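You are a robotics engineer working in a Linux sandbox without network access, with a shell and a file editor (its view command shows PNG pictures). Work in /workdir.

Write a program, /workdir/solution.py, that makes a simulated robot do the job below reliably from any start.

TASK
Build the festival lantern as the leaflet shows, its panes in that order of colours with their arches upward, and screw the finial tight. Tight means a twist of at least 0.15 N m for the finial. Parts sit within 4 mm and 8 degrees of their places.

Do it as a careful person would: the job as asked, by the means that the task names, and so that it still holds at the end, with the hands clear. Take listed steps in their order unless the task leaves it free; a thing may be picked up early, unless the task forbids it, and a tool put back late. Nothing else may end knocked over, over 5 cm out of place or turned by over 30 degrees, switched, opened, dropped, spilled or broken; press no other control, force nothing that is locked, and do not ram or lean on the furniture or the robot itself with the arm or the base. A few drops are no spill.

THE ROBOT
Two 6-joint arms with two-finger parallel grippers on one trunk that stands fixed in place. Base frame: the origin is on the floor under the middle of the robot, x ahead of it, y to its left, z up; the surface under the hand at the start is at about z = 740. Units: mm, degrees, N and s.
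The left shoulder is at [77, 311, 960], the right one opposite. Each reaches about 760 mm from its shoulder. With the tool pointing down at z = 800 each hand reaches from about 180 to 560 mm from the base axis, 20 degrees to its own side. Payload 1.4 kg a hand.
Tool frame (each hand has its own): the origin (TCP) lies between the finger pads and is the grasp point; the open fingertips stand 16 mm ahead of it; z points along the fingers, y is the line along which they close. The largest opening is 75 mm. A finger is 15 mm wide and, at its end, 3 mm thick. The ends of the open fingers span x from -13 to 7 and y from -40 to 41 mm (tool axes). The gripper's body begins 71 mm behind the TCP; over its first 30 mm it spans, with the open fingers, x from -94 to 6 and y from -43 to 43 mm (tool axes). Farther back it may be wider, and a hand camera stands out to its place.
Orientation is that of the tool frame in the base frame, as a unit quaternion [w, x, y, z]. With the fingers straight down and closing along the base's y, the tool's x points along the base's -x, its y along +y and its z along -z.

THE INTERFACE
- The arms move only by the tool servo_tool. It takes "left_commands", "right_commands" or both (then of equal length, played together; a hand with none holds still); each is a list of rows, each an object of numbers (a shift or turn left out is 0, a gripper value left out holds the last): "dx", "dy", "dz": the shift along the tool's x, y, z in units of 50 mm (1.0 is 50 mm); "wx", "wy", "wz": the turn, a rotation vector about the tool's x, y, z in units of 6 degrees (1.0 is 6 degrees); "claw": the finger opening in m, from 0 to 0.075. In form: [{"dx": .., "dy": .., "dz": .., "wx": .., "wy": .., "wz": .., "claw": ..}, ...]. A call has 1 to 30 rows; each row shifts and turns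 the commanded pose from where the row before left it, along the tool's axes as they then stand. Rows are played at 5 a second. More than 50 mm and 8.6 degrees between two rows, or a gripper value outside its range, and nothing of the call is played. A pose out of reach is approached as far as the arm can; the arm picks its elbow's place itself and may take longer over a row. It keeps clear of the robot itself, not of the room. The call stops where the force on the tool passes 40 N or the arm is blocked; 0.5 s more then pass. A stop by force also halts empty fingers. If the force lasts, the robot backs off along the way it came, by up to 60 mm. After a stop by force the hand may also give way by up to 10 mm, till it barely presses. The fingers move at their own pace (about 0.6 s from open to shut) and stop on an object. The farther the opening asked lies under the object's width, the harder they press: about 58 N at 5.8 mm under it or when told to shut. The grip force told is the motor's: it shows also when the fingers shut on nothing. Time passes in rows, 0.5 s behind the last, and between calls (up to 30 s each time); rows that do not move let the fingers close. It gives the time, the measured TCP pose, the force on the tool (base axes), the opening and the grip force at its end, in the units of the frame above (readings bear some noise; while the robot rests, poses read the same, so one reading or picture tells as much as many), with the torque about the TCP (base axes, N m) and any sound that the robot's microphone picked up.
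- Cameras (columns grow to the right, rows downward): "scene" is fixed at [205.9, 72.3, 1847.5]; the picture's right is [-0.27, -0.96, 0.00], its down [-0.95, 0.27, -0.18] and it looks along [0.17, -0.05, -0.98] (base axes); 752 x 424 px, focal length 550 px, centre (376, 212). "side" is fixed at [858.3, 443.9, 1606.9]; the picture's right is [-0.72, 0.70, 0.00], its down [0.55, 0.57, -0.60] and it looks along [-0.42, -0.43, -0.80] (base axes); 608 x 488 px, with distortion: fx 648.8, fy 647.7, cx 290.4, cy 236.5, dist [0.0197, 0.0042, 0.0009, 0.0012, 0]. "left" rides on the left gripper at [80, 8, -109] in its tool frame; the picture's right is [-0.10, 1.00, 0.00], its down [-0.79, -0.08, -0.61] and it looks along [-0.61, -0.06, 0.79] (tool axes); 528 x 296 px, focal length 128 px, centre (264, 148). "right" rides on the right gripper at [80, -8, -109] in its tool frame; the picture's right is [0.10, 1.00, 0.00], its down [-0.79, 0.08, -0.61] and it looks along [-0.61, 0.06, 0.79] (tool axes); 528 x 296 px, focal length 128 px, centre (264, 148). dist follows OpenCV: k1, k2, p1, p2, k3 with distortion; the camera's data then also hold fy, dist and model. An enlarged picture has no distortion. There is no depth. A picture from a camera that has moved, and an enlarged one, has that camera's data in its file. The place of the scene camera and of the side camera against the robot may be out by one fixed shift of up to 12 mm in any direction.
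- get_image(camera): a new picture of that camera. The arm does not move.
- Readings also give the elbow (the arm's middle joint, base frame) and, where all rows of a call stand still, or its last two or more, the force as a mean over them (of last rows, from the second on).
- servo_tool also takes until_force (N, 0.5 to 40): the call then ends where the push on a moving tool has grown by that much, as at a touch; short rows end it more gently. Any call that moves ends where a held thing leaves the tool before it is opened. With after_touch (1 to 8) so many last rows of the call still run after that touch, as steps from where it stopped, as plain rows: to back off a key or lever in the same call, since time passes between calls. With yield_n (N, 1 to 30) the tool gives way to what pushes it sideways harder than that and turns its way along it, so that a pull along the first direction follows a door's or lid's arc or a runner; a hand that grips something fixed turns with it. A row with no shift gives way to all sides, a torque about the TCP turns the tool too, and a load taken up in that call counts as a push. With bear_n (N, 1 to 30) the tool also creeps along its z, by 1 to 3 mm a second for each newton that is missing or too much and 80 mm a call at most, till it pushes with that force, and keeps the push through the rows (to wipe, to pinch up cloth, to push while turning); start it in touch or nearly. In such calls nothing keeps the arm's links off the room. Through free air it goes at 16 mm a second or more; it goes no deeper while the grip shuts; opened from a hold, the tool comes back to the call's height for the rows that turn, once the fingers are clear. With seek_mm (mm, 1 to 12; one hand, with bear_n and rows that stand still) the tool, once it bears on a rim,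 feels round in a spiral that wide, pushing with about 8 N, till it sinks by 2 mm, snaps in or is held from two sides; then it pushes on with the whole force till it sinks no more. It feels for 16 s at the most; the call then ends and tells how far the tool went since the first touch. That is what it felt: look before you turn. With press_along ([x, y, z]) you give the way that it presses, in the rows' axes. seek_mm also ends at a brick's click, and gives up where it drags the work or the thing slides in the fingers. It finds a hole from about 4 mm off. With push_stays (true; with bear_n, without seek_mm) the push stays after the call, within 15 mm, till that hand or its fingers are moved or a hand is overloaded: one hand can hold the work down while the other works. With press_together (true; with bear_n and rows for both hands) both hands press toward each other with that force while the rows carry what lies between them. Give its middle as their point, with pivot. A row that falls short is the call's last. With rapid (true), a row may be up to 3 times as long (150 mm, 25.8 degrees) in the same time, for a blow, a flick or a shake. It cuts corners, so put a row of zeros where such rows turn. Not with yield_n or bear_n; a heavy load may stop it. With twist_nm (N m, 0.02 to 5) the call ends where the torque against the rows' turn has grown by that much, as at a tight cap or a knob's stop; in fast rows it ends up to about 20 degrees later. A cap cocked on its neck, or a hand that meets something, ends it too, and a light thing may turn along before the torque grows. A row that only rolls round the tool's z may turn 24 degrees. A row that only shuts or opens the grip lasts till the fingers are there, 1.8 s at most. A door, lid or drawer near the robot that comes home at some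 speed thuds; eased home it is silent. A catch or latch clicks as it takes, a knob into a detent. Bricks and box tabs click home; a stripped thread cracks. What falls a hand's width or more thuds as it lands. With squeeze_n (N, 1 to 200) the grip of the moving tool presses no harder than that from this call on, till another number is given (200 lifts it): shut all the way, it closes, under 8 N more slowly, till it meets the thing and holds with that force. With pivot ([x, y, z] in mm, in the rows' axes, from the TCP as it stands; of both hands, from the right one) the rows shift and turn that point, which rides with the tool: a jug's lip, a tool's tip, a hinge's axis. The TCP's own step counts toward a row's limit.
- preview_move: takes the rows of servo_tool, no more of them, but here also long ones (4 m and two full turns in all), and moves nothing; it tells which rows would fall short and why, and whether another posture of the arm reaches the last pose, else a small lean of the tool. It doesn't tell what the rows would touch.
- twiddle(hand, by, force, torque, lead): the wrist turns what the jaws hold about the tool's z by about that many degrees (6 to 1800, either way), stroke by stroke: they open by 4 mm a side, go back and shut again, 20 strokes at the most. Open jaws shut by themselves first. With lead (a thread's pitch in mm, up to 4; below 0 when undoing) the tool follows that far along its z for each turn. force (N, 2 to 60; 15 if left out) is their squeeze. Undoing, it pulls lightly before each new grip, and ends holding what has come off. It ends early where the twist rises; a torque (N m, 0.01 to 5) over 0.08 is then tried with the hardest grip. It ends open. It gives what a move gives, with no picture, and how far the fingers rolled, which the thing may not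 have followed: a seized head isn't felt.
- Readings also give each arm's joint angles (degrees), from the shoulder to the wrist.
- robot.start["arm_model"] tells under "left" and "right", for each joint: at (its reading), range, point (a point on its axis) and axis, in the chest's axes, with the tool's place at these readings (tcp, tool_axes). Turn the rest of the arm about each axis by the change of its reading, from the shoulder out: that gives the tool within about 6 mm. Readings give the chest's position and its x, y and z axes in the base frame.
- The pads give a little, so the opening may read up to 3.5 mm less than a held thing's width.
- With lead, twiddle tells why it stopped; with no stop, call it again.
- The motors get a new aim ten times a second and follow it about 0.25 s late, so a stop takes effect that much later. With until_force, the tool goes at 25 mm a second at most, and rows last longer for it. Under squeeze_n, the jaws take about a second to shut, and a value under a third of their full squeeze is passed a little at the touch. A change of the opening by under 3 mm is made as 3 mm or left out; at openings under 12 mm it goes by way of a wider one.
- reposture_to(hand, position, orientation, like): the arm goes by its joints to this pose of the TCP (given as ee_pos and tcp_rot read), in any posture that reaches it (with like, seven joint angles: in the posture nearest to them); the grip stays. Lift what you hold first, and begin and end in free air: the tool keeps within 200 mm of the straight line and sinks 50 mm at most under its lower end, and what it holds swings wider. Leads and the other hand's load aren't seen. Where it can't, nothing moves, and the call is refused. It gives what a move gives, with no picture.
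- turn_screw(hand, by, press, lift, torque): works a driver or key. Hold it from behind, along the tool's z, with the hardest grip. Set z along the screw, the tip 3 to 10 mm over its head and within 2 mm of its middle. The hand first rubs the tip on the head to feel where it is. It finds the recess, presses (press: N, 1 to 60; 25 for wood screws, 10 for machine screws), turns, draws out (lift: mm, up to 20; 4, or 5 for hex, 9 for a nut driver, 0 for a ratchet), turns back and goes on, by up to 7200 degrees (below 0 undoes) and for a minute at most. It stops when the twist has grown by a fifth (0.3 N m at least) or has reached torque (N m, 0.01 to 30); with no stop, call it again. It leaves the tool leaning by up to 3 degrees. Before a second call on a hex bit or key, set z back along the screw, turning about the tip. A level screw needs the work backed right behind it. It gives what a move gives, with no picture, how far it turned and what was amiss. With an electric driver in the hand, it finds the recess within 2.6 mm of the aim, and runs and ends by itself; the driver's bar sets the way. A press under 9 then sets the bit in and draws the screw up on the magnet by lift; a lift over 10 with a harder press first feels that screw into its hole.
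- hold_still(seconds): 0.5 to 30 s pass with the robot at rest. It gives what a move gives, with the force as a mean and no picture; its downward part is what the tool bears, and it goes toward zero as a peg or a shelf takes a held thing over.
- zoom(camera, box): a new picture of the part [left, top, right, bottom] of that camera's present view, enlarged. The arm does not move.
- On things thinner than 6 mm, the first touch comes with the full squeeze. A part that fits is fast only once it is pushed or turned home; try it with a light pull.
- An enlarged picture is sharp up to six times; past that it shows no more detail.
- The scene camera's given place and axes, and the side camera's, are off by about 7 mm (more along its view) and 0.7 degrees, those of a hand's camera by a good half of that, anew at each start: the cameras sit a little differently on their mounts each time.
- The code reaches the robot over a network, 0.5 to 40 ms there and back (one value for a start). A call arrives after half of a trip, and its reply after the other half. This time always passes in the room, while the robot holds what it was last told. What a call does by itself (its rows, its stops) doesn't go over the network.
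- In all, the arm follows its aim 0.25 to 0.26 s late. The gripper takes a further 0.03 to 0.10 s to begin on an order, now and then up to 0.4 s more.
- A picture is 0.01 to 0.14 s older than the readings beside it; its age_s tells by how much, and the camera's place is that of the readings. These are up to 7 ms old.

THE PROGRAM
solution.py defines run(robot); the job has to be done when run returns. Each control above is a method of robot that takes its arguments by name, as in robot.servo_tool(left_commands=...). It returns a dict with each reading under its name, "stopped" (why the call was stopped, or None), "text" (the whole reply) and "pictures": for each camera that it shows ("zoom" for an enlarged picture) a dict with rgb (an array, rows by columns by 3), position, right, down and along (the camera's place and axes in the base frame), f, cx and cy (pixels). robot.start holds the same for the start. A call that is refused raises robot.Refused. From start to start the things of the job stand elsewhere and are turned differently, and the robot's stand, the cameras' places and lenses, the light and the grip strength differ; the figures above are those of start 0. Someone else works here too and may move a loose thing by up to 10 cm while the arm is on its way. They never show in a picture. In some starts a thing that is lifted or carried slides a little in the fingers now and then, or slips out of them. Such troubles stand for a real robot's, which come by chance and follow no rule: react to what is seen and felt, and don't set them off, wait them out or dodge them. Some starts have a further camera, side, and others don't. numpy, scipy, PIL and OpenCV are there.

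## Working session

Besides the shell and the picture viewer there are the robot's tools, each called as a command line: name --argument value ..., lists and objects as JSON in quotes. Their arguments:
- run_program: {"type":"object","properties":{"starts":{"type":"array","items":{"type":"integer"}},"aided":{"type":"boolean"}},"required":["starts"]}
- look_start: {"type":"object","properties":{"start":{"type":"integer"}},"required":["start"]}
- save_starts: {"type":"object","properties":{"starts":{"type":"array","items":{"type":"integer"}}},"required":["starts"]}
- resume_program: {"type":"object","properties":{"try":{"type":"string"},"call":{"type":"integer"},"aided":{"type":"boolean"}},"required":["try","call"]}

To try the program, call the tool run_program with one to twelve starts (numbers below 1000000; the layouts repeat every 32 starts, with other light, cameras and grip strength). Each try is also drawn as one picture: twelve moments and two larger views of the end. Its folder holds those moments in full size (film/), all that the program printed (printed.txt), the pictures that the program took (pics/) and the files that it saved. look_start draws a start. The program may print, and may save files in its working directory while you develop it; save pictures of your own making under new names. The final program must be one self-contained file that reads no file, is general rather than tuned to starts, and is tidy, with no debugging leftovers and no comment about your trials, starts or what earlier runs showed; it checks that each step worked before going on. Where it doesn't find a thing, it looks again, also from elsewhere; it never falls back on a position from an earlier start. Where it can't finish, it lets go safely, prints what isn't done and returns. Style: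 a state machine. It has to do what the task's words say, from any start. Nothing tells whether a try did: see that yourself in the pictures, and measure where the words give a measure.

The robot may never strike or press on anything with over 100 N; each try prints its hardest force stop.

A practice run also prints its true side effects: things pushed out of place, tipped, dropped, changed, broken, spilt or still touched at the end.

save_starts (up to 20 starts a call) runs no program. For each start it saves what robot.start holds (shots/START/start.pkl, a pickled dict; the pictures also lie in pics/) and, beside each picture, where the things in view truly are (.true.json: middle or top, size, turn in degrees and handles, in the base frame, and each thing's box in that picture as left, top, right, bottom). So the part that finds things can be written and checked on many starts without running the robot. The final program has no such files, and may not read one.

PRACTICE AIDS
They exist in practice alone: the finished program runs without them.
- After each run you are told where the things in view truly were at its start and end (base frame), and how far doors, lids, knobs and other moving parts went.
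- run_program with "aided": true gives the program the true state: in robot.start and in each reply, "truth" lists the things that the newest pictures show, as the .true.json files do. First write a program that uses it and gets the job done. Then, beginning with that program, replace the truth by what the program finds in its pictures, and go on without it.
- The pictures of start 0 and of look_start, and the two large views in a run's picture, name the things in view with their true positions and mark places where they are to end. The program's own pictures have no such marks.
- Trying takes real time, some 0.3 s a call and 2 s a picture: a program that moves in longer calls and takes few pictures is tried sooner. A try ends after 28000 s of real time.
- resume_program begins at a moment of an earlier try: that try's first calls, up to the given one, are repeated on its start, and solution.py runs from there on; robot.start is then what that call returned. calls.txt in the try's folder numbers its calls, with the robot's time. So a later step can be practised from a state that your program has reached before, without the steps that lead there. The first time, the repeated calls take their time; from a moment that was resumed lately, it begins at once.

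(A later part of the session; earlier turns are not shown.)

```bash
cd /workdir && cat devlog.py x6.py && cat seg.py ov.py rf.py tr.py ck.py && python3 st.py 043 2>&1 | cut -c1-420 | head -120
```

```text
# ---- development logging
import time as _time, pickle as _pickle, traceback as _tb, os as _os
import builtins as _bi; _print = _bi.print
np.set_printoptions(precision=2, suppress=True, linewidth=220)
_T0 = _time.time(); _LOG = open('log.txt', 'w'); _N = [0, 0.0, 0]; _TRUTH = [None]; _JOB = [None]; _OBS = []; _BUDGET = [2600]
def log(*a):
    print(f'[{_N[0]:4d} {_N[1]:6.1f}]', *a, file=_LOG, flush=True)
class _Robot:
    def __init__(s, r): s.r = r; s.start = r.start; s.Refused = r.Refused
    def __getattr__(s, n):
        def f(**k):
            r = getattr(s.r, n)(**k); _N[0] += 1; _N[1] = r.get('time_s', _N[1])
            if r.get('truth'): _TRUTH[0] = r['truth']
            if r.get('stopped'): log('   STOPPED', r['stopped'])
            t = r.get('text', '')
            for l in t.split('\n'):
                if any(w in l.lower() for w in ('sound', 'click', 'thud', 'crack', 'heard', 'micro')): log('   TEXT', l[:200])
            if n == 'servo_tool' and set(k) - {'left_commands', 'right_commands', 'squeeze_n'} or n in ('twiddle',): log('   REPLY', [l[:200] for l in t.split('\n') if not l.startswith(('left_', 'right_', 'chest', 'time_s'))])
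            return r
        return f
def _overlay(view, scene, match):
    im = view.rgb[:, :, ::-1].copy()
    for e in match.edges:
        if e.view is view:
            for p, w, m in zip(view.project(carry(e.body.world, e.local)), e.weight, e.misses()):
                q = np.round(p).astype(int)
                if 0 <= q[0] < im.shape[1] and 0 <= q[1] < im.shape[0]: im[q[1], q[0]] = (0, 255, 0) if w > .3 and abs(m) < 1.5 else (0, 0, 255)
    return im
def _pdesc(p):
    T = p.world; s = f'{p.name} {T[:3, 3]} ax{np.degrees(T[:2, 2])}'
    if p.parent: s += f' inhand {to_step(p.T @ _JOB[0].take.grip.T)}' if False else ''
    t = _TRUTH[0]
    if t and _JOB[0].O is not None:
        t = t['things'] if isinstance(t, dict) else t
        c = carry(T, (p.skin.min(0) + p.skin.max(0)) / 2); k = 'pane' if p.name in PANE_COLOURS else p.name
        t = [x for x in t if k in x['name'].split()[-1]]
        if t:
            x = min(t, key=lambda x: norm(x['centre'] - _JOB[0].O - c)); s += f' | est-true {c - (x["centre"] - _JOB[0].O)} tilt {x["tilt"]}'
    return s
_observe = Job.observe
def _obs(self, arm, focus, radius, parts=None, *a, **k):
    T0 = arm.tool.T.copy(); P0 = {p: p.T.copy() for p in parts or {}}; t = _time.process_time()
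    views, m = _observe(self, arm, focus, radius, parts, *a, **k); _N[2] += 1
    log(f' obs{_N[2]} {arm.side[0]} tcp {arm.tool.T[:3, 3]} d {to_step(inverse(T0) @ arm.tool.T)} sup {m.support()[0]:.0f}/{m.support()[1]:.2f} {_time.process_time() - t:.1f}s')
    for p in P0: log(f'      {_pdesc(p)} moved {to_step(inverse(P0[p]) @ p.T)} sup {m.support(p)[0]:.0f}/{m.support(p)[1]:.2f}')
    cv2.imwrite(f'o{_N[2]:03d}.jpg', np.hstack([_overlay(v, None, m) for v in views]), [1, 90, cv2.IMWRITE_JPEG_SAMPLING_FACTOR, cv2.IMWRITE_JPEG_SAMPLING_FACTOR_444])
    _OBS.append(dict(n=_N[2], call=_N[0], side=arm.side, tool=arm.tool.T, read=arm.read, gap=arm.gap, mount=arm.eye.body.T, bal=views[0].balance, free=[self.room.parts.index(p) for p in P0 if p in self.room.parts],
                     parts=[(p.name, p.world, p.steady, p.parent is not None) for p in self.room.parts], cams=[(v.f, v.centre) for v in views], camT=[v.camera.world for v in views], bals=[v.balance for v in views], base=self.room.base.T, leaf=self.room.leaflet.T, truth=_TRUTH[0]))
    return views, m
Job.observe = _obs
_play = Arm.play
def _pl(self, readings, claw=None, **o):
    r = _play(self, readings, claw, **o); e = self.foot[:3, :3] @ (self.read[:3, 3] - readings[-1][:3, 3])
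    log(f'   play {self.side[0]} n{len(readings)} claw {claw} {o or ""} tcp {self.tool.T[:3, 3]} err {e} {apart(self.read, readings[-1])[1]:.2f} F {self.force} M {self.torque} gap {self.gap}')
    return r
Arm.play = _pl
def _sdesc(s):
    if s is None: return 'None'
    T = s.tool; q = s.arm.joints_for(T); return f'{s.arm.side[0]} at {s.seat[:3, 3].round()} tilt{angle_between(T[:3, 2], -UP):.0f} w{s.grip.width} c{s.cost:.1f} q{q.round()}'
_wr = Job.watch_roof
def _wroof(self):
    r = _wr(self); t = _TRUTH[0]; a = self.arm; s = ''
    if t:
        t = t['things'] if isinstance(t, dict) else t; d = {x['name'].split()[-1]: x for x in t}
        s = ' '.join(f"{k[0]} {(np.array(d[k]['centre']) - self.O)[:2]} y{d[k]['yaw']:.0f}" for k in ('dome', 'ring') if k in d)
    fz, mz = a.force[2], a.twist_about(self.part.world[:3, 3])
    log(f'ROOF a{self.angle:.0f} h{self.part.T[2, 3]:.1f} sway {self.sway()[:2].round(1)} tw {self.twist():.1f} push {a.push:.0f} Fz {fz:.1f} Mz {mz:.2f} raw {a.torque[2]:.2f} trim {self.trim[:2].round(1)} hand{to_step(inverse(spun(self.angle, self.part.world[:3, 3]) @ self.hold) @ a.tool.T).round(0)}', s)
    return r
Job.watch_roof = _wroof
def _outline(view, part, scene):
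    im = view.rgb[:, :, ::-1].copy(); loc, d = view.outline(part, 4); P = carry(part.world, loc); px = view.project(P); i = np.flatnonzero(view.inside(px))
    if len(i):
        al = unit(view.project(P[i] + .01 * d[i] @ part.world[:3, :3].T) - px[i]); n = al[:, ::-1] * [1, -1]
        dep = view.cast([part], np.r_[px[i] - .004 * n, px[i] + .004 * n])[0]
        for p in px[i][np.abs(dep.reshape(2, -1).min(0) - np.linalg.norm(P[i] - view.camera.world[:3, 3], axis=1)) < 1.2]: im[int(p[1] + .5), int(p[0] + .5)] = (0, 255, 0)
    return im
def _finder(name):
    f = globals()[name]
    def g(views, part, others, *a, **k):
        t = _time.process_time(); T0 = part.world; r = f(views, part, others, *a, **k)
        log('  FIND', name, r, _pdesc(part), f'z{part.world[2, 2]:.2f} perched {part.perched} moved {norm(carry(part.world - T0, part.middle)):.1f}', f'{_time.process_time() - t:.0f}s')
        _OBS.append(dict(n=-1, find=name, call=_N[0], side='', ok=r, T0=T0, T=part.world, name=part.name, camT=[v.camera.world for v in views], cams=[(v.f, v.centre) for v in views], bals=[v.balance for v in views], truth=_TRUTH[0],
                         base=_JOB[0].room.base.T, leaf=_JOB[0].room.leaflet.T, parts=[(p.name, p.world) for p in _JOB[0].room.parts if p is not part]))
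        vs = sorted(views, key=lambda v: np.abs(v.project(part.centre) / v.size - .5).max())[:2]
        if vs and len({v.rgb.shape for v in vs}) == 1: cv2.imwrite(f'f{_N[0]:04d}_{name[5:]}_{part.name}.jpg', np.hstack([_outline(v, part, others) for v in vs]), [1, 90, cv2.IMWRITE_JPEG_SAMPLING_FACTOR, cv2.IMWRITE_JPEG_SAMPLING_FACTOR_444])
        return r
    globals()[name] = g
for _n in ('find_part', 'find_near', 'find_in_hand'): _finder(_n)
_ts = Job.take_stock
def _tsl(self, view):
    n = len(self.doubtful); _ts(self, view)
    if len(self.doubtful) > n: log('  DOUBTFUL', [_pdesc(p) for p in self.doubtful[n:]])
Job.take_stock = _tsl
import io as _io, zlib as _zlib, base64 as _b64
View.__getstate__ = lambda s: {k: v for k, v in s.__dict__.items() if k not in ('rgb', 'smooth')}
def _vcopy(s):
    v = object.__new__(View); v.__dict__.update(s.__dict__); return v
View.__copy__ = _vcopy
Part.__getstate__ = lambda s: {k: v for k, v in s.__dict__.items() if k not in ('skin', 'solids')}
def _pset(s, d): Part.__init__(s, d['name']); s.__dict__.update(d)
Part.__setstate__ = _pset
class _P(_pickle.Pickler):
    def persistent_id(s, o):
        if isinstance(o, _Robot): return 'ROBOT'
        if isinstance(o, type) and globals().get(o.__name__) is o: return o.__name__
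def _save(job, f, name):
    b = _io.BytesIO(); _P(b).dump((job, name, _N[:])); open(f, 'wb').write(_zlib.compress(b.getvalue()))
def _load(data, robot):
    u = type('U', (_pickle.Unpickler,), dict(persistent_load=lambda s, p: robot if p == 'ROBOT' else globals()[p]))(_io.BytesIO(_zlib.decompress(data)))
    return u.load()
def _wrap(name):
    f = getattr(Job, name)
    def g(self, *a):
        log('STATE', name, self.step.name if self.step else '', f'sb{self.setbacks}', f'rt{_time.time() - _T0:.0f}')
        if name in ('choose', 'thread', 'reach', 'tighten', 'recover', 'fit', 'fetch', 'examine', 'nudge', 'search') and self.steps: _save(self, f'ck{_N[0]:04d}_{name}.pkl', name)
        try: r = f(self, *a)
        except Setback as e: log('SETBACK', name, e); raise
        except Exception as e: log('SETBACK CRASH', _tb.format_exc()); raise Setback('crash')
        if _N[0] > _BUDGET[0] and name not in ('give_up', 'finish'): log('BUDGET'); return State.END
        if name == 'survey': log(self.arms[0].board[:3, 3], [(p.name, p.T[:3, 3].round().tolist()) for p in self.room.parts[6:]])
        if name == 'plan' and r in (State.FETCH, State.CARRY): log('   take', _sdesc(self.take), '| put', _sdesc(self.put))
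        return r
    setattr(Job, name, g)
for _n in [s.name.lower() for s in State]:
    if hasattr(Job, _n): _wrap(_n)
def run(robot):
    if '_CK' in globals() and robot.start.get('time_s', 0) > 1:
        job, name, n = _load(_b64.b64decode(_CK), _Robot(robot)); _JOB[0] = job; _N[:] = n; first = State[name.upper()]
        for a in job.arms:
            st = a.stopped; a.note(robot.start) if a.side + '_ee_pos' in robot.start else None
            if apart(a.aim, a.read)[0] > 12: a.aim = a.read; job.witness = None; log('DIVERGED', a.side)
    else:
        job = _JOB[0] = Job(_Robot(robot)); job.O = None; t = robot.start.get('truth'); first = State.SURVEY
        if t:
            t = t['things'] if isinstance(t, dict) else t
            p = np.array([x['centre'] for x in t if 'pillar' in x['name']]); job.O = np.array([p[:, 0].min() + 100, p[:, 1].max() - 200, 749])
    try: experiment(job) if 'experiment' in globals() else job.run(first)
    except Exception: log(_tb.format_exc()); print(_tb.format_exc()[-300:])
    log('END cpu', _time.process_time()); _pickle.dump(_OBS, open('obs.pkl', 'wb'))
def print(*a, **k):
    if 'file' in k: return _print(*a, **k)
    log('PRINT', *a)
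    if not str(a[0]).startswith('Setback'): _print(*a)
# dev only: drops parts on purpose, to practise picking them up again
import re as _re
_SAB = dict(done=set(), rng=None)
_carry0, _choose0 = Job.carry, Job.choose
def _sab_carry(self):
    step, arm, rng = self.step, self.arm, _SAB['rng']
    if id(step) not in _SAB['done'] and self.put.spot is step.spot:
        _SAB['done'].add(id(step))
        if rng.random() < _SAB['p'].get(step.turn[0], 0):
            put = self.put = self.restance(self.put, self.put.spot, self.holding())
            way = route(self.room, arm, arm.joints_for(shifted(put.tool, put.way[-1])), arm.gap)
            if self.witness and arm.distance(way, self.witness) < ELBOW_ROOM: self.park(self.witness)
            k = int(rng.integers(1, max(2, min(15, len(way) * 2 // 3))))
            arm.follow(way[:k]); log('SABOTAGE', _pdesc(self.part))
            arm.play([arm.aim] * 3, arm.gap + 25); arm.play([arm.aim] * 3, 0)
            raise Setback('dropped on purpose')
    return _carry0(self)
def _sab_choose(self):
    if self.step and self.setbacks > 9 and not self.step.part and not (self.arm and self.arm.load):
        used = [s.part for s in self.steps]; p = sorted((p for p in self.room.parts if p.name == self.step.name and p not in used), key=lambda p: p.steady)[0]
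        log('SKIP', _pdesc(p)); self.step.part = p; self.setbacks = 0; self.doubtful = []
        if p.name not in PANE_COLOURS + ('pillar',): return State.FINISH
    r = _choose0(self)
    return State.FINISH if self.step and self.step.turn[0] > max(_SAB['p']) else r
Job.carry, Job.choose = _sab_carry, _sab_choose
_recover0 = Job.recover
def _sab_recover(self):
    r = _recover0(self)
    return State.CHOOSE if self.setbacks > 9 and r in (State.SEARCH, State.EXAMINE) else r
Job.recover = _sab_recover
def experiment(job):
    m = _re.search(r'start(\d+)', _os.getcwd()); n = int(m.group(1)) if m else int(abs(job.robot.start['left_ee_pos'][0] * 10))
    _SAB['rng'] = np.random.default_rng(n); _SAB['p'] = [{0: .5, 1: .5, 2: .6}, {3: .6}, {4: .7, 5: .7, 6: .7, 7: .7}][n % 3]; _BUDGET[0] = _X6
    log('MODE', _os.getcwd(), n, _SAB['p']); job.run()
# seg.py RUN_startK from to [regex to drop] : compact log segment
import sys,re
L=open(f'/workdir/runs/{sys.argv[1]}/log.txt').read().split('\n'); a,b=int(sys.argv[2]),int(sys.argv[3]); drop=sys.argv[4] if len(sys.argv)>4 else 'PRINT'
for l in L:
    try: c=int(l[1:5])
    except Exception: continue
    if a<=c<=b and not re.search(drop+'|PRINT',l):
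        s=l[13:]; s=re.sub(r'-?\d+\.\d*',lambda m:f'{float(m.group()):.1f}'.replace('-0.0','0').replace('.0','') if abs(float(m.group()))>=1 else f'{float(m.group()):.2f}'.replace('0.','.').replace('-.00','0').replace('.00','0'),s)
        s=re.sub(r'\s+',' ',s).replace('[ ','[').replace(' ]',']').replace('claw None ','').replace('est-true','E')
        s=re.sub(r' M \[.*?\]','',s); s=re.sub(r' [\d.]+s$','',s)
        if ' obs' in s: s=re.sub(r' d \[.*?\]','',s)
        print(c,s.strip()[:170])
# ov.py RUN_startK n1 n2 ... : stack overlays into v/a.png  (S=scale)
import cv2,numpy as np,sys,os
a=[cv2.imread(f'runs/{sys.argv[1]}/o{int(n):03d}.jpg') for n in sys.argv[2:]]
for x,n in zip(a,sys.argv[2:]): cv2.putText(x,n,(3,14),0,0.5,(0,255,255),1)
w=max(x.shape[1] for x in a); s=float(os.environ.get('S',1))
im=np.vstack([np.pad(x,((0,0),(0,w-x.shape[1]),(0,0))) for x in a])
cv2.imwrite('v/a.png',cv2.resize(im,None,fx=s,fy=s,interpolation=cv2.INTER_AREA))
from dev import *
# replay of FIND entries
@functools.cache
def obs(run): return pickle.load(open(f'/workdir/runs/{run}/obs.pkl','rb'))
def entry(run,call,kind=None):
    O=obs(run); return next(k for k,o in enumerate(O) if o['n']==-1 and o['call']==call and (kind is None or o['find']==kind))
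def setup(run,k):
    O=obs(run); o=O[k]; F=fixtures(); F[2].T=o['base']
    leaf=Body('leaflet', [Hull(np.r_[LEAFLET, LEAFLET * [0, 1, 0] + [150, 0, 0]], 'other')], o['leaf'])
    others=F+[leaf]+[Part(n,T.copy()) for n,T in o['parts']]; p=Part(o['name'],o['T0'].copy()); pm=picmap(run); n=len(o['cams'])
    if o['find']=='find_near':
        prev=[q for q in O[:k] if q['n']>0][-n:]; fs=[pm[q['call']-len(q['cams'])+2] for q in prev]
    else: fs=[pm[c] for c in sorted(c for c in pm if c<=o['call'])[-n:]]
    vs=[View(loadpic(f),Body('c',T=T.copy()),b) for f,T,b in zip(fs,o['camT'],o['bals'])]
    return o,vs,p,others
def desc(p): return f'c{p.centre.round(1)} ax{p.T[:3,2].round(2)}'
if __name__=='__main__':
    run=sys.argv[1]; o,vs,p,others=setup(run,entry(run,int(sys.argv[2]),'find_near')); ims=[]
    print('run gave',o['ok'],carry(o['T'],p.middle),o['T'][:3,2])
    c=likely_poses(vs,p,others,p.centre,22,[p.T]); C=[v.camera.T.copy() for v in vs]
    for s,T in [(0,p.T)]+c:
        p.T=T; a=desc(p); sc,p.T,per=settle(vs,p,others,vs[1:]); m=Match(vs,others+[p],{p:[.01]*6},[4],[p],3.0)
        print(f'{s:.0f}',a,'->',desc(p),f'{sc:.0f}',per,'ev',np.round(evidence(vs,p,others,110)),'sup',np.round(m.support(p,2),2),f'h{p.height_over_ground(p.T):.1f}')
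        ims+= [overlay(v,others+[p],1,only=[p]) for v in vs]
    sheet(ims,len(vs)*(2 if len(vs)==1 else 1),'v/a.png')
from rf import *
# tr.py RUN_startK n1 n2 .. : truth at observations
run=sys.argv[1]; n=int(run.split('start')[1]); O=obs(run)
for k in sys.argv[2:]:
    o=next(q for q in O if q['n']==int(k)); t=o['truth']; t=t['things'] if isinstance(t,dict) else t
    print(k,o['call'],'base',to_step(o['base'])[[0,1,5]].round(1),' '.join(f"{x['name'].split()[-1][:3]}({','.join(str(int(v)) for v in np.array(x['centre'])-origin(n))}){'t%d'%x['tilt'] if x['tilt'] else ''}" for x in t if norm((np.array(x['centre'])-origin(n))[:2])<float(os.environ.get('R',110))))
from rf import *
import io,zlib
def _pset(s, d): Part.__init__(s, d['name']); s.__dict__.update(d)
Part.__setstate__=_pset
def loadck(f):
    u=type('U',(pickle.Unpickler,),dict(persistent_load=lambda s,p:None if p=='ROBOT' else globals()[p],find_class=lambda s,m,n: globals()[n] if n in globals() and m in('solution','__main__') else pickle.Unpickler.find_class(s,m,n)))(io.BytesIO(zlib.decompress(open(f,'rb').read())))
    return u.load()[0]
def anyck(run): return loadck(sorted(glob.glob(f'/workdir/runs/{run}/ck*'))[1])
043_start64 [1841 2157.6] E hol F hol E can F can F <170 fetch right arm was stopped: stopped in row 5 (right hand): held thing> E pil F <190 fetch left arm was stopped: stopped in row 2 (left hand): held thing l> E pil F pil F pil F pil F pil F pil F pil F **DROP516 (517 heard: thud) (519 heard: thud) S519 E pin pin F **DROP549 E gre F <682 fit green does not go in> DOUBT712 gre E S720 E gre E S742 E gre F E pil F D
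043_start65 [ 982 1137.6] E hol F hol E can F can F pil F pil F pil F <338 check pillar does not sit in its place> E pil F <349 fetch pillar is not where it was> E pil F DOUBT413 pil E S421 E pil E S442 E pil E S463 E S521 E S579 <631 search pillar is not to be seen> E S637 E S695 E S753 E S811 E S869 E S927 <979 search pillar is not to be seen> GIVEUP FINISH
043_start66 [1287 1508.1] E hol F hol E can F can F **DROP166 (168 heard: thud) S169 <221 search pillar is not to be seen> E S227 E S286 <337 search pillar is not to be seen> E S344 <395 search pillar is not to be seen> E S402 <453 search pillar is not to be seen> E S460 <511 search pillar is not to be seen> SKIP pil F **DROP528 S531 E pil F E pil F pil F pil F **DROP731 (733 heard: thud, thud) S734 E S779 <830 searc
043_start67 [1942 1909.5] E hol F hol E can F can F pil F pil F pil F pil F pil F pil F **DROP483 (484 heard: thud) E gre F (531 heard: thud) gre F **DROP555 (556 heard: thud) S558 E pin F pin F **DROP648 S651 E blu blu blu pin F DOUBT698 gre E S704 E gre E S724 E gre E S745 E S767 E S796 E S827 E S851 E gre F E pil F pil F pil pil NUDGE1049 <1049 nudge no hand can bring pillar to its place> SKIP pil F <1110 check gr
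043_start68 [1531 1569.8] E hol F hol E can F can F pil F pil F pil F pil F pil F DOUBT450 pil E pil F pin F gre F blu F blu F gre F pin E rin F **DROP864 (865 heard: thud) S867 E rin F rin E dom F **DROP964 E S973 (983 heard: thud) E dom F dom E bea F **DROP1070 S1073 E bea F bea E fin F THREAD <1199 thread finial has not caught thread> THREAD <1260 thread finial has not caught thread> THREAD <1347 reach finial is n
043_start69 [ 692  877.8] E hol F hol E can F can F pil F pil F **DROP278 S281 E pil F E pil F pil F **DROP419 S422 E pil F <451 fetch left arm was stopped: stopped in row 2 (left hand): held thing l> E pil F pil F **DROP528 S531 E pil F <569 fetch pillar is not to be seen in hand> E pil F pil F pil FINISH
043_start70 [ 540  513.6] E hol F hol E can F can F pil F pil F pil F pil F pil F pil F <540 fit pink is not to be seen in hand> <540 recover left arm cannot reach there> <540 recover left arm cannot reach there> <540 recover left arm cannot reach there> <540 recover left arm cannot reach there> <540 recover left arm cannot reach there> <540 recover left arm cannot reach there> <540 recover left arm cannot reach ther
043_start71 [1734 1870.9] E hol F hol E can F can F pil F pil F pil F pil F pil F pil F pin F gre F blu F blu F gre F pin F pin E rin F rin E dom F **DROP922 (923 heard: thud) S925 E dom F dom E bea F bea E fin F E fin F **DROP1110 (1111 heard: thud) S1113 E fin F <1141 fetch finial is not where it was> E fin F THREAD <1229 thread finial has not caught thread> THREAD <1273 thread finial has not caught thread> THREAD 
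043_start72 [ 758  975.7] E hol F hol E can F **DROP125 S128 E can F can F **DROP207 S210 E pil F <241 fetch pillar is not to be seen in hand> E pil F pil F pil F **DROP393 S396 E pil F pil F **DROP486 S489 E pil F E pil F pil F **DROP608 S611 E pil F E pil F pil F pil FINISH
043_start73 [ 808  906.2] E hol F hol E can F can F pil F pil F pil F pil F pil F pil F pin F gre F **DROP582 E blu F blu F **DROP664 S667 E blu blu F gre F **DROP771 S774 E pin pin F <804 carry hand has no room for blue> <804 plan blue cannot be put anywhere as it is held> <804 plan blue cannot be put anywhere as it is held> <804 plan blue cannot be put anywhere as it is held> <804 plan blue cannot be put anywhere a
043_start74 [1332 1488.5] E hol F hol E can F can F pil F pil F pil F pil F pil F pil F pin F gre F blu F blu F gre F pin E rin F rin E dom F **DROP866 (867 heard: thud) S869 E dom F dom E bea F bea E fin F **DROP1013 S1016 E fin F THREAD................!  0.27 N m. fin FINISH
043_start75 [ 517  545.4] E hol F **DROP64 S67 E hol F <89 fetch holder is not where it was> E S95 E hol F hol E can F can F pil F pil F pil F pil F pil F pil FINISH
```

```bash
cd /workdir && python3 seg.py 043_start67 505 560 'play l n2 ' | cut -c1-190 | head -120
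```

```text
505 play l n5 tcp [-33.1 352.2 110.2] err [-1.7 -.98 -2.6] .24 F [.20 -.10 -.80] gap 46.1
506 play l n5 tcp [-32 351.9 127] err [-.60 -1.1 -2.9] .30 F [.20 -.70 -1] gap 46.1
508 obs135 l tcp [-32 351.4 126.7] sup 461/.81
508 green [-23.3 351.3 31] ax[-.18 .09] | E [.56 .39 0] tilt 1 moved [.27 -.16 0 -.06 -.17 0] sup 107/.99
508 STATE carry green sb1 rt1538
510 play l n33 tcp [12.3 .71 127.2] err [-2.5 -1.1 -.95] .32 F [-.70 .80 .80] gap 46.1
513 obs136 l tcp [11.4 -.09 126.7] sup 1594/.78
513 green [34.8 -.09 33.4] ax[-9.1 -.07] | E [-.04 .86 .87] tilt 9 moved [-1.8 .21 -.22 .10 .99 -.25] sup 168/.83
513 STATE fit green sb1 rt1556
514 play l n3 tcp [14.2 .39 127.5] err [-2.8 -.44 -2.1] .47 F [-1.2 .50 .40] gap 46.1
517 obs137 l tcp [14.2 -.05 127.8] sup 1667/.81
517 green [39.6 -.18 35.4] ax[-10.4 .08] | E [-.19 -.12 -.29] tilt 10 moved [.78 -.09 .37 -.05 -.50 -.25] sup 171/.83
518 play l n6 tcp [32.6 .10 124.1] err [-1.8 -1.1 -.76] .23 F [-.10 0 .90] gap 46.1
521 obs138 l tcp [33.1 .40 124.2] sup 1611/.78
521 green [58.4 .07 31.6] ax[-10.4 .22] | E [-.43 .24 -.07] tilt 10 moved [-.27 -.05 -.09 -.04 .07 -.05] sup 129/.77
525 obs139 l tcp [32.2 .71 122.6] sup 1595/.77
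525 green [57.5 .27 30.1] ax[-10.4 .33] | E [-.29 -.48 .33] tilt 10 moved [-.01 .02 .01 -.03 -.01 -.04] sup 121/.74
526 play l n3 tcp [32 1.1 118.4] err [-1.6 .40 -.65] .22 F [0 .60 .80] gap 46.1
529 obs140 l tcp [32.1 .83 118.7] sup 1591/.77
529 green [57.3 .47 26.4] ax[-10.3 .29] | E [-.45 -.30 .66] tilt 10 moved [.06 -.01 .18 -.02 .01 .02] sup 105/.78
529 STATE release green sb1 rt1582
530 play l n3 claw 50 tcp [32.4 .25 118] err [-1.3 -.20 -1.3] .09 F [.20 -.30 -.60] gap 50.2
531 TEXT heard: thud
531 play l n5 tcp [17.2 .02 146.3] err [.66 -1 -1.6] .36 F [.90 .20 -.40] gap 50.2
531 STATE check green sb1 rt1596
534 obs141 l tcp [17.1 2.2 146.2] sup 1142/.54
534 green [58.7 .18 16] ax[-.43 .36] | E [-.58 .46 .03] tilt 0 moved [1.5 .61 -.14 -.36 -.33 -.63] sup 137/.78
537 obs142 l tcp [16.9 2.5 146.2] sup 1156/.55
537 green [58.5 .66 16.2] ax[-.09 .03] | E [-.59 .69 .16] tilt 0 moved [.21 -.51 0 -.04 .01 -.24] sup 139/.80
537 STATE choose green sb1 rt1601
537 STATE plan pink sb0 rt1601
537 take l at [-100 272 0] tilt55 w47 c1.1 q[-8 14 144 -31 83 -5] | put l at [30 -48 25] tilt65 w47 c44.6 q[17 46 91 -13 52 -21]
537 STATE fetch pink sb0 rt1602
538 play l n16 claw 59 tcp [-123.9 273.1 164.1] err [1.2 .52 -1] .30 F [.60 .10 -.10] gap 59.2
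540 obs143 l tcp [-122.9 272.8 164.2] sup 636/.77
540 pink [-100.2 272.3 -.04] ax[-.37 .36] | E [-.44 .57 -.04] tilt 0 moved [-.16 .30 -.04 -.36 -.37 -.02] sup 115/.96
541 play l n5 tcp [-126 271.7 122.9] err [-.06 -1.3 -1] .33 F [1.5 .60 .40] gap 59.2
543 obs144 l tcp [-126 271 123] sup 689/.81
543 pink [-100.2 272.3 -.06] ax[-.42 .15] | E [-.52 .41 -.06] tilt 0 moved [-.04 -.01 -.02 .21 -.05 -.03] sup 131/.98
544 play l n5 tcp [-111.1 272.6 95] err [-1.1 -.70 -1.6] .19 F [-.60 -.30 1.2] gap 59.2
546 obs145 l tcp [-111.3 272.4 94.7] sup 764/.80
546 pink [-100.2 272.3 -.05] ax[.17 .04] | E [-.03 .37 -.05] tilt 0 moved [.05 .05 .02 .12 .59 .13] sup 165/.99
549 obs146 l tcp [-109.9 272.6 95.7] sup 738/.78
549 pink [-100.2 272.2 -.07] ax[.48 -.15] | E [.15 .09 -.07] tilt 0 moved [-.05 -.13 -.02 .19 .31 .14] sup 160/.97
550 play l n6 claw 0 {'squeeze_n': 15} tcp [-109.4 273.1 95.8] err [.01 -.38 -.12] .23 F [1 -1 .10] gap 46.4
551 play l n5 tcp [-109.5 273.4 111.7] err [-.92 -.69 -1.4] .17 F [.40 -.70 -.90] gap 46.4
552 play l n5 tcp [-110 273.9 127.9] err [-1.2 -.09 -2.3] .17 F [.10 .20 -.70] gap 46.4
554 obs147 l tcp [-109.5 272.7 128.1] sup 724/.85
554 pink [-98.9 272.4 31.7] ax[-.43 .07] | E [.76 .49 -.27] tilt 0 moved [1.4 -.03 -.48 .05 -.92 -.02] sup 175/.99
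555 play l n14 tcp [1.9 62.3 248.1] err [-1.6 -.47 -1.9] .25 F [-.70 .80 -.70] gap 46.4
555 SABOTAGE pink [15.3 45.2 153.6] ax[-4.1 5.9] | E [1.3 -.39 -1.7] tilt 7
556 TEXT heard: thud
556 play l n3 claw 71.4 tcp [1.9 61.8 248.6] err [-1.6 -.97 -1.4] .21 F [.30 -.80 -.60] gap 71.4
557 play l n3 claw 0 tcp [1.6 61.7 248.1] err [-1.9 -1.1 -1.9] .21 F [.70 -.80 .60] gap 0
557 STATE recover pink sb1 rt1642
558 STATE search pink sb1 rt1644
559 play l n28 tcp [-375.9 433.4 253.3] err [.46 -1.1 -1.3] .47 F [-.10 .90 .30] gap 0
560 play r n25 tcp [-378.8 -574 253.2] err [1.2 -.63 .25] .09 F [-.10 .20 .30] gap 74.9
```

```bash
cd /workdir && export OMP_NUM_THREADS=1 && R=250 python3 tr.py 043_start67 140 141 142 | cut -c1-700; S=0.9 python3 ov.py 043_start67 140 141; python3 seg.py 043_start67 640 705 'play l n2 ' | cut -c1-190 | head -90
```

```text
140 529 base [ 0.1 -0.3 -0.1] pil(57,-33,69) pil(0,-66,69) pan(50,1,68)t10 pil(-57,-33,69) pil(58,33,69) pil(1,66,69) pil(-57,33,69) hol(1,0,24) can(1,0,50)
141 534 base [1.1 1.1 0. ] pil(58,-32,69) pil(1,-64,69) pan(59,0,59) pil(-34,-84,24)t68 pil(63,35,70)t5 pil(56,109,8)t90 pil(9,30,37)t70 hol(2,1,24) can(2,1,50)
142 537 base [ 1.1  1.3 -0. ] pil(58,-32,69) pil(1,-64,69) pan(59,0,59) pil(-34,-84,24)t68 pil(63,35,70)t5 pil(56,109,8)t90 pil(9,30,37)t70 hol(2,1,24) can(2,1,50)
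642 obs168 l tcp [-100.1 354.8 89.3] sup 341/.87
642 blue [-100 352.2 .02] ax[-.32 .51] | E [-.20 .55 .02] tilt 0 moved [-.02 .02 0 -.04 -.04 -.09] sup 46/.68
643 play l n6 claw 0 {'squeeze_n': 30} tcp [-100 354.4 89.2] err [-.87 -1.6 -.58] .32 F [-.30 -.10 .70] gap 3.2
644 play l n5 tcp [-99.7 353.1 104.2] err [-.87 -2.8 -2.2] .31 F [-.50 .50 -1.4] gap 3.2
645 play l n5 tcp [-98.7 354.7 121.5] err [.22 -1.1 -2] .27 F [-.40 .40 -.30] gap 3.2
647 obs169 l tcp [-98.9 354.9 121] sup 331/.88
647 blue [-98.8 353.1 31.6] ax[-.06 .14] | E [.14 1.2 -.37] tilt 0 moved [-.37 .52 -.20 .38 .25 .03] sup 52/.95
648 play l n12 tcp [-34 250.3 201.9] err [.54 -1.6 .04] .25 F [-1.2 0 .30] gap 3.2
648 SABOTAGE blue [-41.5 238.9 113.5] ax[4.2 6.5] | E [-.38 -.16 -.89] tilt 8
649 play l n3 claw 28.2 tcp [-34.2 250.3 201.4] err [.35 -1.6 -.47] .25 F [.40 -.70 .40] gap 28.2
650 play l n3 claw 0 tcp [-34.2 250.2 201.4] err [.35 -1.7 -.47] .25 F [.40 -.40 .50] gap 0
650 STATE recover blue sb1 rt1828
651 STATE search blue sb1 rt1829
652 play l n22 tcp [-378.1 434.8 253.1] err [.59 1 -.21] .60 F [.30 .60 1.1] gap 0
653 play r n27 tcp [-379.6 -573 253] err [.13 -.14 -.76] .28 F [-.50 .50 -.40] gap 74.9
660 FIND find_part True blue [27.1 223.1 5.5] ax[-42 -38.2] | E [-.44 -.56 -.63] tilt 82 z.14 perched True moved 69.1
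660 STATE examine blue sb1 rt1845
661 play l n25 tcp [-21 196.2 100.2] err [-.81 -1.7 -.26] .60 F [-1.9 -.50 -.20] gap 0
663 obs170 l tcp [-20.4 194.9 100.2] sup 641/.71
664 play l n12 tcp [-.59 190.9 129.8] err [-1 -1 -2.2] .51 F [.60 -.30 -.10] gap 0
666 obs171 l tcp [-.43 192.6 129.6] sup 557/.79
666 FIND find_near True blue [27.3 223.1 5] ax[-42 -38] | E [-.24 -.41 -.80] tilt 82 z.14 perched True moved .30
666 STATE choose blue sb1 rt1858
666 STATE plan blue sb1 rt1858
666 STATE choose blue sb1 rt1866
666 STATE plan blue sb1 rt1866
666 STATE choose blue sb1 rt1875
666 STATE plan pink sb1 rt1875
666 STATE choose pink sb1 rt1875
666 STATE plan green sb1 rt1875
666 take l at [50 272 0] tilt30 w47 c1.4 q[-5 53 65 33 87 -4] | put l at [-100 352 0] tilt30 w47 c.60 q[-19 26 111 15 81 -17]
666 STATE fetch green sb1 rt1877
667 play l n7 claw 59 tcp [37.8 271.7 157.4] err [.44 -2.2 .89] .76 F [-1.9 -.20 -.50] gap 58.9
669 obs172 l tcp [37.5 273.3 158.2] sup 453/.80
669 green [50.2 272 .02] ax[.27 .05] | E [.41 .04 .02] tilt 0 moved [.20 .01 .02 -.04 .27 .32] sup 126/.98
670 play l n5 tcp [37.4 272.4 117.2] err [-.81 -1.4 1.9] .72 F [-.40 .50 1.6] gap 58.9
672 obs173 l tcp [37.6 272.1 117] sup 534/.81
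672 green [50.3 272.1 .03] ax[.22 -.05] | E [.43 .07 .03] tilt 0 moved [.07 .09 .01 .09 -.06 -.14] sup 145/.97
673 play l n6 tcp [46.1 272.8 85.8] err [-1.3 -.70 1.5] .61 F [-.60 -.50 1] gap 58.9
675 obs174 l tcp [46.1 272.5 85.6] sup 519/.80
675 green [50.2 272.1 .03] ax[.08 .01] | E [.32 .14 .03] tilt 0 moved [-.01 .03 -.01 -.06 -.13 0] sup 148/.99
676 play l n6 claw 0 {'squeeze_n': 25} tcp [47 272.3 84.4] err [-.49 -.90 .30] .43 F [0 -.20 .50] gap 46.4
677 play l n5 tcp [47.8 272.8 97.7] err [-.07 -.55 -2.6] .55 F [.50 0 -.70] gap 46.4
678 play l n5 tcp [47.4 272.3 114.3] err [-.34 -1.1 -3] .66 F [.40 -.10 -.90] gap 46.4
680 obs175 l tcp [47.1 271.9 114] sup 570/.83
680 green [50.5 271.9 29.6] ax[-.04 -.02] | E [.47 -.12 .59] tilt 0 moved [.58 -.18 .01 -.11 -.45 .06] sup 175/1
680 STATE carry green sb1 rt1906
681 play l n19 tcp [-103.5 351.6 117.3] err [-1.4 -1.7 .56] .23 F [-.40 .40 -.60] gap 46.4
683 obs176 l tcp [-103 351.7 118] sup 511/.81
683 green [-99.8 351.1 33.5] ax[.09 .34] | E [.25 .39 -.52] tilt 1 moved [-.08 -.01 -.06 0 .07 -.03] sup 177/1
683 STATE fit green sb1 rt1920
684 play l n6 tcp [-102 351.9 99.9] err [-.19 -2.2 .69] .36 F [1.2 -.20 .50] gap 46.4
686 obs177 l tcp [-102.1 352.1 99.9] sup 469/.82
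686 green [-99.8 351.5 15.8] ax[.85 .35] | E [-.20 -.22 .76] tilt 1 moved [-.90 .03 .36 .02 .73 .03] sup 173/.98
687 play l n3 tcp [-102.1 352.6 92.5] err [-.53 -1.9 .92] .38 F [-.50 -.10 .50] gap 46.4
689 obs178 l tcp [-102.1 352.1 92.4] sup 448/.81
689 green [-99.6 351.6 8] ax[.69 .35] | E [-.10 -.16 -.06] tilt 1 moved [.48 .01 -.30 .01 -.36 .02] sup 145/1
690 play l n4 tcp [-102 352.3 84] err [-.30 -2.2 1.9] .25 F [-1.2 -.90 7.5] gap 46.4
692 obs179 l tcp [-101.9 352.5 84.5] sup 416/.81
692 green [-99.4 351.9 -.05] ax[.73 .36] | E [.12 .14 -.05] tilt 1 moved [-.19 .01 -.17 .01 .16 0] sup 139/.99
692 STATE release green sb1 rt1934
693 play l n3 claw 59 tcp [-102 352.6 84.8] err [-.41 -2.1 2.1] .33 F [-.10 -.50 .60] gap 59.2
694 play l n5 tcp [-109.1 354.1 114.7] err [-.06 -.50 -2.8] .46 F [.20 .80 -.90] gap 59.2
694 STATE check green sb1 rt1942
696 obs180 l tcp [-109.5 353.1 113.7] sup 517/.81
696 green [-100.8 351.9 .96] ax[2.1 -.07] | E [-.25 -.14 .93] tilt 2 moved [-.84 -.08 .96 .07 2.1 .09] sup 156/.95
698 obs181 l tcp [-109.6 353.3 113.4] sup 539/.82
698 green [-99.1 351.9 .11] ax[.39 -.02] | E [.20 -.09 .11] tilt 2 moved [.91 -.07 .11 .03 .39 .54] sup 159/.98
698 DOUBTFUL ['pillar [1.3 69.7 16] ax[-.14 -.05] | E [-7.8 39.6 32] tilt 71', 'pillar [-57 -28.8 15.9] ax[-.16 .01] | E [-58.1 35.2 -.13] tilt 0', 'pillar [-56.2 37.3 15.9] 
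698 STATE choose green sb1.5 rt1946
698 STATE examine green sb1.5 rt1946
699 play l n16 tcp [-28.1 87.5 158.6] err [1.1 -3.2 -1.7] .50 F [-1.1 .70 0] gap 59.2
701 obs182 l tcp [-28.4 87.7 159.5] sup 623/.64
702 play l n16 tcp [-18.9 52.3 192.2] err [-.22 -1.9 -1.4] .24 F [-1.7 .70 .10] gap 59.2
704 obs183 l tcp [-18.2 54.1 191.9] sup 571/.66
704 FIND find_near False pillar [1.3 69.7 16] ax[-.14 -.05] | E [-7.8 39.6 32] tilt 71 z1 perched False moved 0
704 STATE search green sb2.5 rt1961
705 play l n30 tcp [-379.3 434.4 252.8] err [.09 -.62 -.62] .34 F [.70 .80 .20] gap 59.2
```

View /workdir/v/a.png

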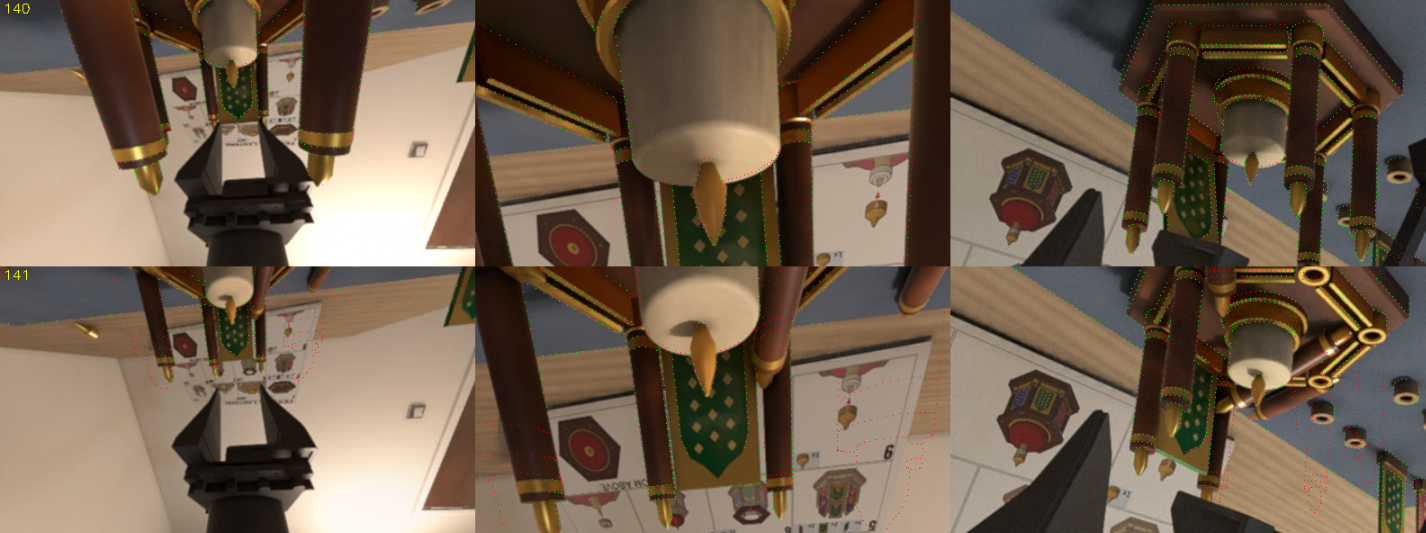

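```bash
cd /workdir; cat t_plan.py; sed -n 1,60p dev.py
```

```text
from dev import *
class Fake:
    def __init__(s,n): s.start=pickle.load(open(f'/workdir/shots/{n}/start.pkl','rb'))
def world(o,loose=(),leaf=None):
    r=Fake(0); arms=[Arm(r,s) for s in('left','right')]; B=pose([*o,749])
    for a in arms: a.board=B; a.locate()
    room=Room(B,spun(0,(200,0,-9)) if leaf is None else leaf); room.parts=[Part('pillar',T.copy()) for T in PILLAR_STANDS]+[Part(c,T.copy()) for c,T in zip(['pink','blue','blue','green','green','pink'],PANE_STANDS)]+[Part(n,T) for n,T in loose]
    return room,arms
def desc(s,pl):
    T=s.tool; q=s.arm.joints_for(T); q2=q; c=pl.room.clearance(s.arm,q2,[Bulk.of_hand(round(s.opening)),Bulk.of_hand(round(s.grip.width))],pl.obstacles)
    return f'{s.arm.side[0]} t{angle_between(T[:3,2],-UP):.0f} c{s.cost:.1f} m{s.arm.margin(q2):.0f} clr{c[0]:.1f},{c[1]:.1f}'
FIRST=int(os.environ.get("FIRST",8)); LAST=int(os.environ.get("LAST",99))
def one(a):
    o,loose,leaf=a; room,arms=world(o,loose,leaf); out=[f'== {o}']; done=[]
    for k,step in enumerate(leaflet(room,carry(arms[0].foot,arms[0].linkage.root))):
        t=time.time(); name,goal=step.name,step.spot
        ps=sorted([p for p in room.parts if p.name==name and p not in done],key=lambda p:p.T[0,3]+.1*p.T[1,3])[:2]; p=ps[0]
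        for leg in range(3 if LAST>=k>=FIRST else 0):
            opts=[]
            for p in ps:
                pl=Planner(room,arms,p); opts.append((*pl.next_move(pl.takes(Spot(p.T,12 if name in PANE_COLOURS+('pillar',) else 0)),goal),p,pl))
            cost,take,put,p,pl=min(opts,key=lambda x:x[0]); ps=[p]
            if not take: out.append(f'{name} {goal.world[:2,3]} NONE {p.T[:3,3]} {p.T[:3,2]}'); break
            arm=take.arm; rr=''
            try:
                arm.joints=arm.joints_for(shifted(take.tool,take.way[-1])); arm.load=p; p.parent=arm.tool; p.T=inverse(take.grip.T)
                rr=len(route(room,arm,arm.joints_for(shifted(put.tool,put.way[-1])),take.grip.width))
            except Setback as e: rr='NO ROUTE'
            arm.load=None; p.parent=None; p.T=put.seat; arm.joints=arm.joints_for(shifted(put.tool,put.way[-1])); w=arms[arm is arms[0]]; j=lookout(room,w,arm); rr=f'{rr} look '+('NONE' if j is None else str(carry(w.pose_at(j),w.eye.body.T[:3,3])[:2].round()))
            out.append(f'{name} {put.seat[:2,3].round()} {cost:.1f} w{take.grip.width} g{carry(take.grip.T,PADS[:3,3]).round()} | {desc(take,pl)} | {desc(put,pl)} rows {rr} {time.time()-t:.0f}s'+('' if put.spot is goal else ' REST'))
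            if put.spot is goal: break
        p.T=goal.world; p.attach(goal.parent); done.append(p)
    return '\n'.join(out)
if __name__=='__main__':
    from multiprocessing import Pool
    S=pickle.load(open('s006.pkl','rb'))
    print('\n'.join(Pool(2).map(one,[(ORIGIN[n%32],S[n][2],S[n][3]) for n in map(int,sys.argv[1:])])))
import os, pickle, json, glob, sys, time
_src=''.join(open(f).read() for f in sorted(glob.glob('/workdir/src/*.py')))
open('/tmp/core.py','w').write(_src)
exec(compile(_src,'/tmp/core.py','exec'))
np.set_printoptions(precision=2, suppress=True, linewidth=200)
ORIGIN={0:(465,-30),1:(465,20),2:(465,-80),3:(565,70),4:(465,-30),5:(465,20),6:(515,20),7:(515,-80),8:(465,-80),9:(415,-30),10:(465,-30),11:(515,20)}
def origin(n): return np.array([*ORIGIN[n%32],749.])
def q2R(q): return Rotation.from_quat([q[1],q[2],q[3],q[0]]).as_matrix()
def loadpic(f):
    c=json.load(open(f[:-4]+'.json')); c['rgb']=cv2.imread(f)[:,:,::-1].copy(); return c
def cam_pose(c):
    u,_,v=np.linalg.svd(np.array([c['right'],c['down'],c['along']],float).T); return pose(c['position'],u@v)
def overlay(view,scene,scale=2,match=None,spacing=3,only=None):
    im=cv2.resize(view.rgb[:,:,::-1],None,fx=scale,fy=scale,interpolation=cv2.INTER_CUBIC)
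    eye=view.camera.world[:3,3]
    for b in only or scene:
        if not b.solids: continue
        loc,d=view.outline(b,spacing); P=carry(b.world,loc); px=view.project(P); i=np.flatnonzero(view.inside(px))
        if not len(i): continue
        al=unit(view.project(P[i]+.01*d[i]@b.world[:3,:3].T)-px[i]); n=al[:,::-1]*[1,-1]
        dep,_,_=view.cast(scene,np.r_[px[i]-.004*n,px[i]+.004*n]); ok=np.abs(dep.reshape(2,-1).min(0)-np.linalg.norm(P[i]-eye,axis=1))<1.2
        for p in px[i][ok]:
            q=np.round((p+.5)*scale-.5).astype(int); im[q[1]:q[1]+1,q[0]:q[0]+1]=(0,255,0)
    if match:
        for e in match.edges:
            if e.view is view:
                for p,w,m in zip(e.found,e.weight,e.misses()):
                    if w>.3 and abs(m)>1.5: cv2.circle(im,tuple(np.round((p+.5)*scale-.5).astype(int)),1,(0,0,255),-1)
    return im
def sheet(ims,nc,out):
    H=max(i.shape[0] for i in ims); W=max(i.shape[1] for i in ims)
    ims=[cv2.copyMakeBorder(i,0,H-i.shape[0],0,W-i.shape[1],0) for i in ims]
    while len(ims)%nc: ims.append(ims[0]*0)
    cv2.imwrite(out,np.vstack([np.hstack(ims[i:i+nc]) for i in range(0,len(ims),nc)]))
def stocked():
    s=fixtures()+[Body('pillar',SOLIDS['pillar'],T.copy()) for T in PILLAR_STANDS]
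    return s+[Body(c,SOLIDS[c],T.copy()) for c,T in zip(['pink','blue','blue','green','green','pink'],PANE_STANDS)]
def wide_of(run,o):
    "the wide picture that belongs to an observation record"
    best=None
    for f in glob.glob(f'/workdir/runs/{run}/pics/*_{o["side"]}.json'):
        d=norm(np.array(json.load(open(f))['position'])-carry(o['read'],[80,8 if o['side']=='left' else -8,-109]))
        if best is None or d<best[0]: best=(d,f[:-5]+'.png')
    return View(loadpic(best[1]),Body('c',T=o['tool']@o['mount']),o['bal'])
@functools.cache
def picmap(run):
    calls=[int(l.split()[0]) for l in open(f'/workdir/runs/{run}/calls.txt') if l.split()[3] in('zoom','get_image')]
    fs=sorted((f for f in glob.glob(f'/workdir/runs/{run}/pics/*.png') if not os.path.basename(f).startswith('000')),key=lambda f:int(os.path.basename(f).split('_')[0]))
    return dict(zip(calls,fs))
def rebuild(run,O,k):
    "views, scene and parts of observation k"
    o=O[k]; n=len(o['cams']); d=f'/workdir/runs/{run}/pics/'; tools=[]
    def hand(o):
        t=Body('hand',hand_solids(round(o['gap'])),o['tool'].copy()); c=Body('cam',CAMERA_SOLIDS,o['mount'].copy(),t); tools.extend([t,c]); return c
    c=hand(o); vs=[]
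    for j in range(n):
        f=picmap(run)[o['call']-n+1+j]
        if j==2: w=[p for p in O[:k] if p['side'] not in (o['side'],'')][-1]; vs.append(View(loadpic(f),hand(w),w['bal']))
        else: vs.append(View(loadpic(f),c,o['bal']))
    parts=[Part(n,T.copy(),s) for n,T,s,_ in o['parts']]; F=fixtures()
```

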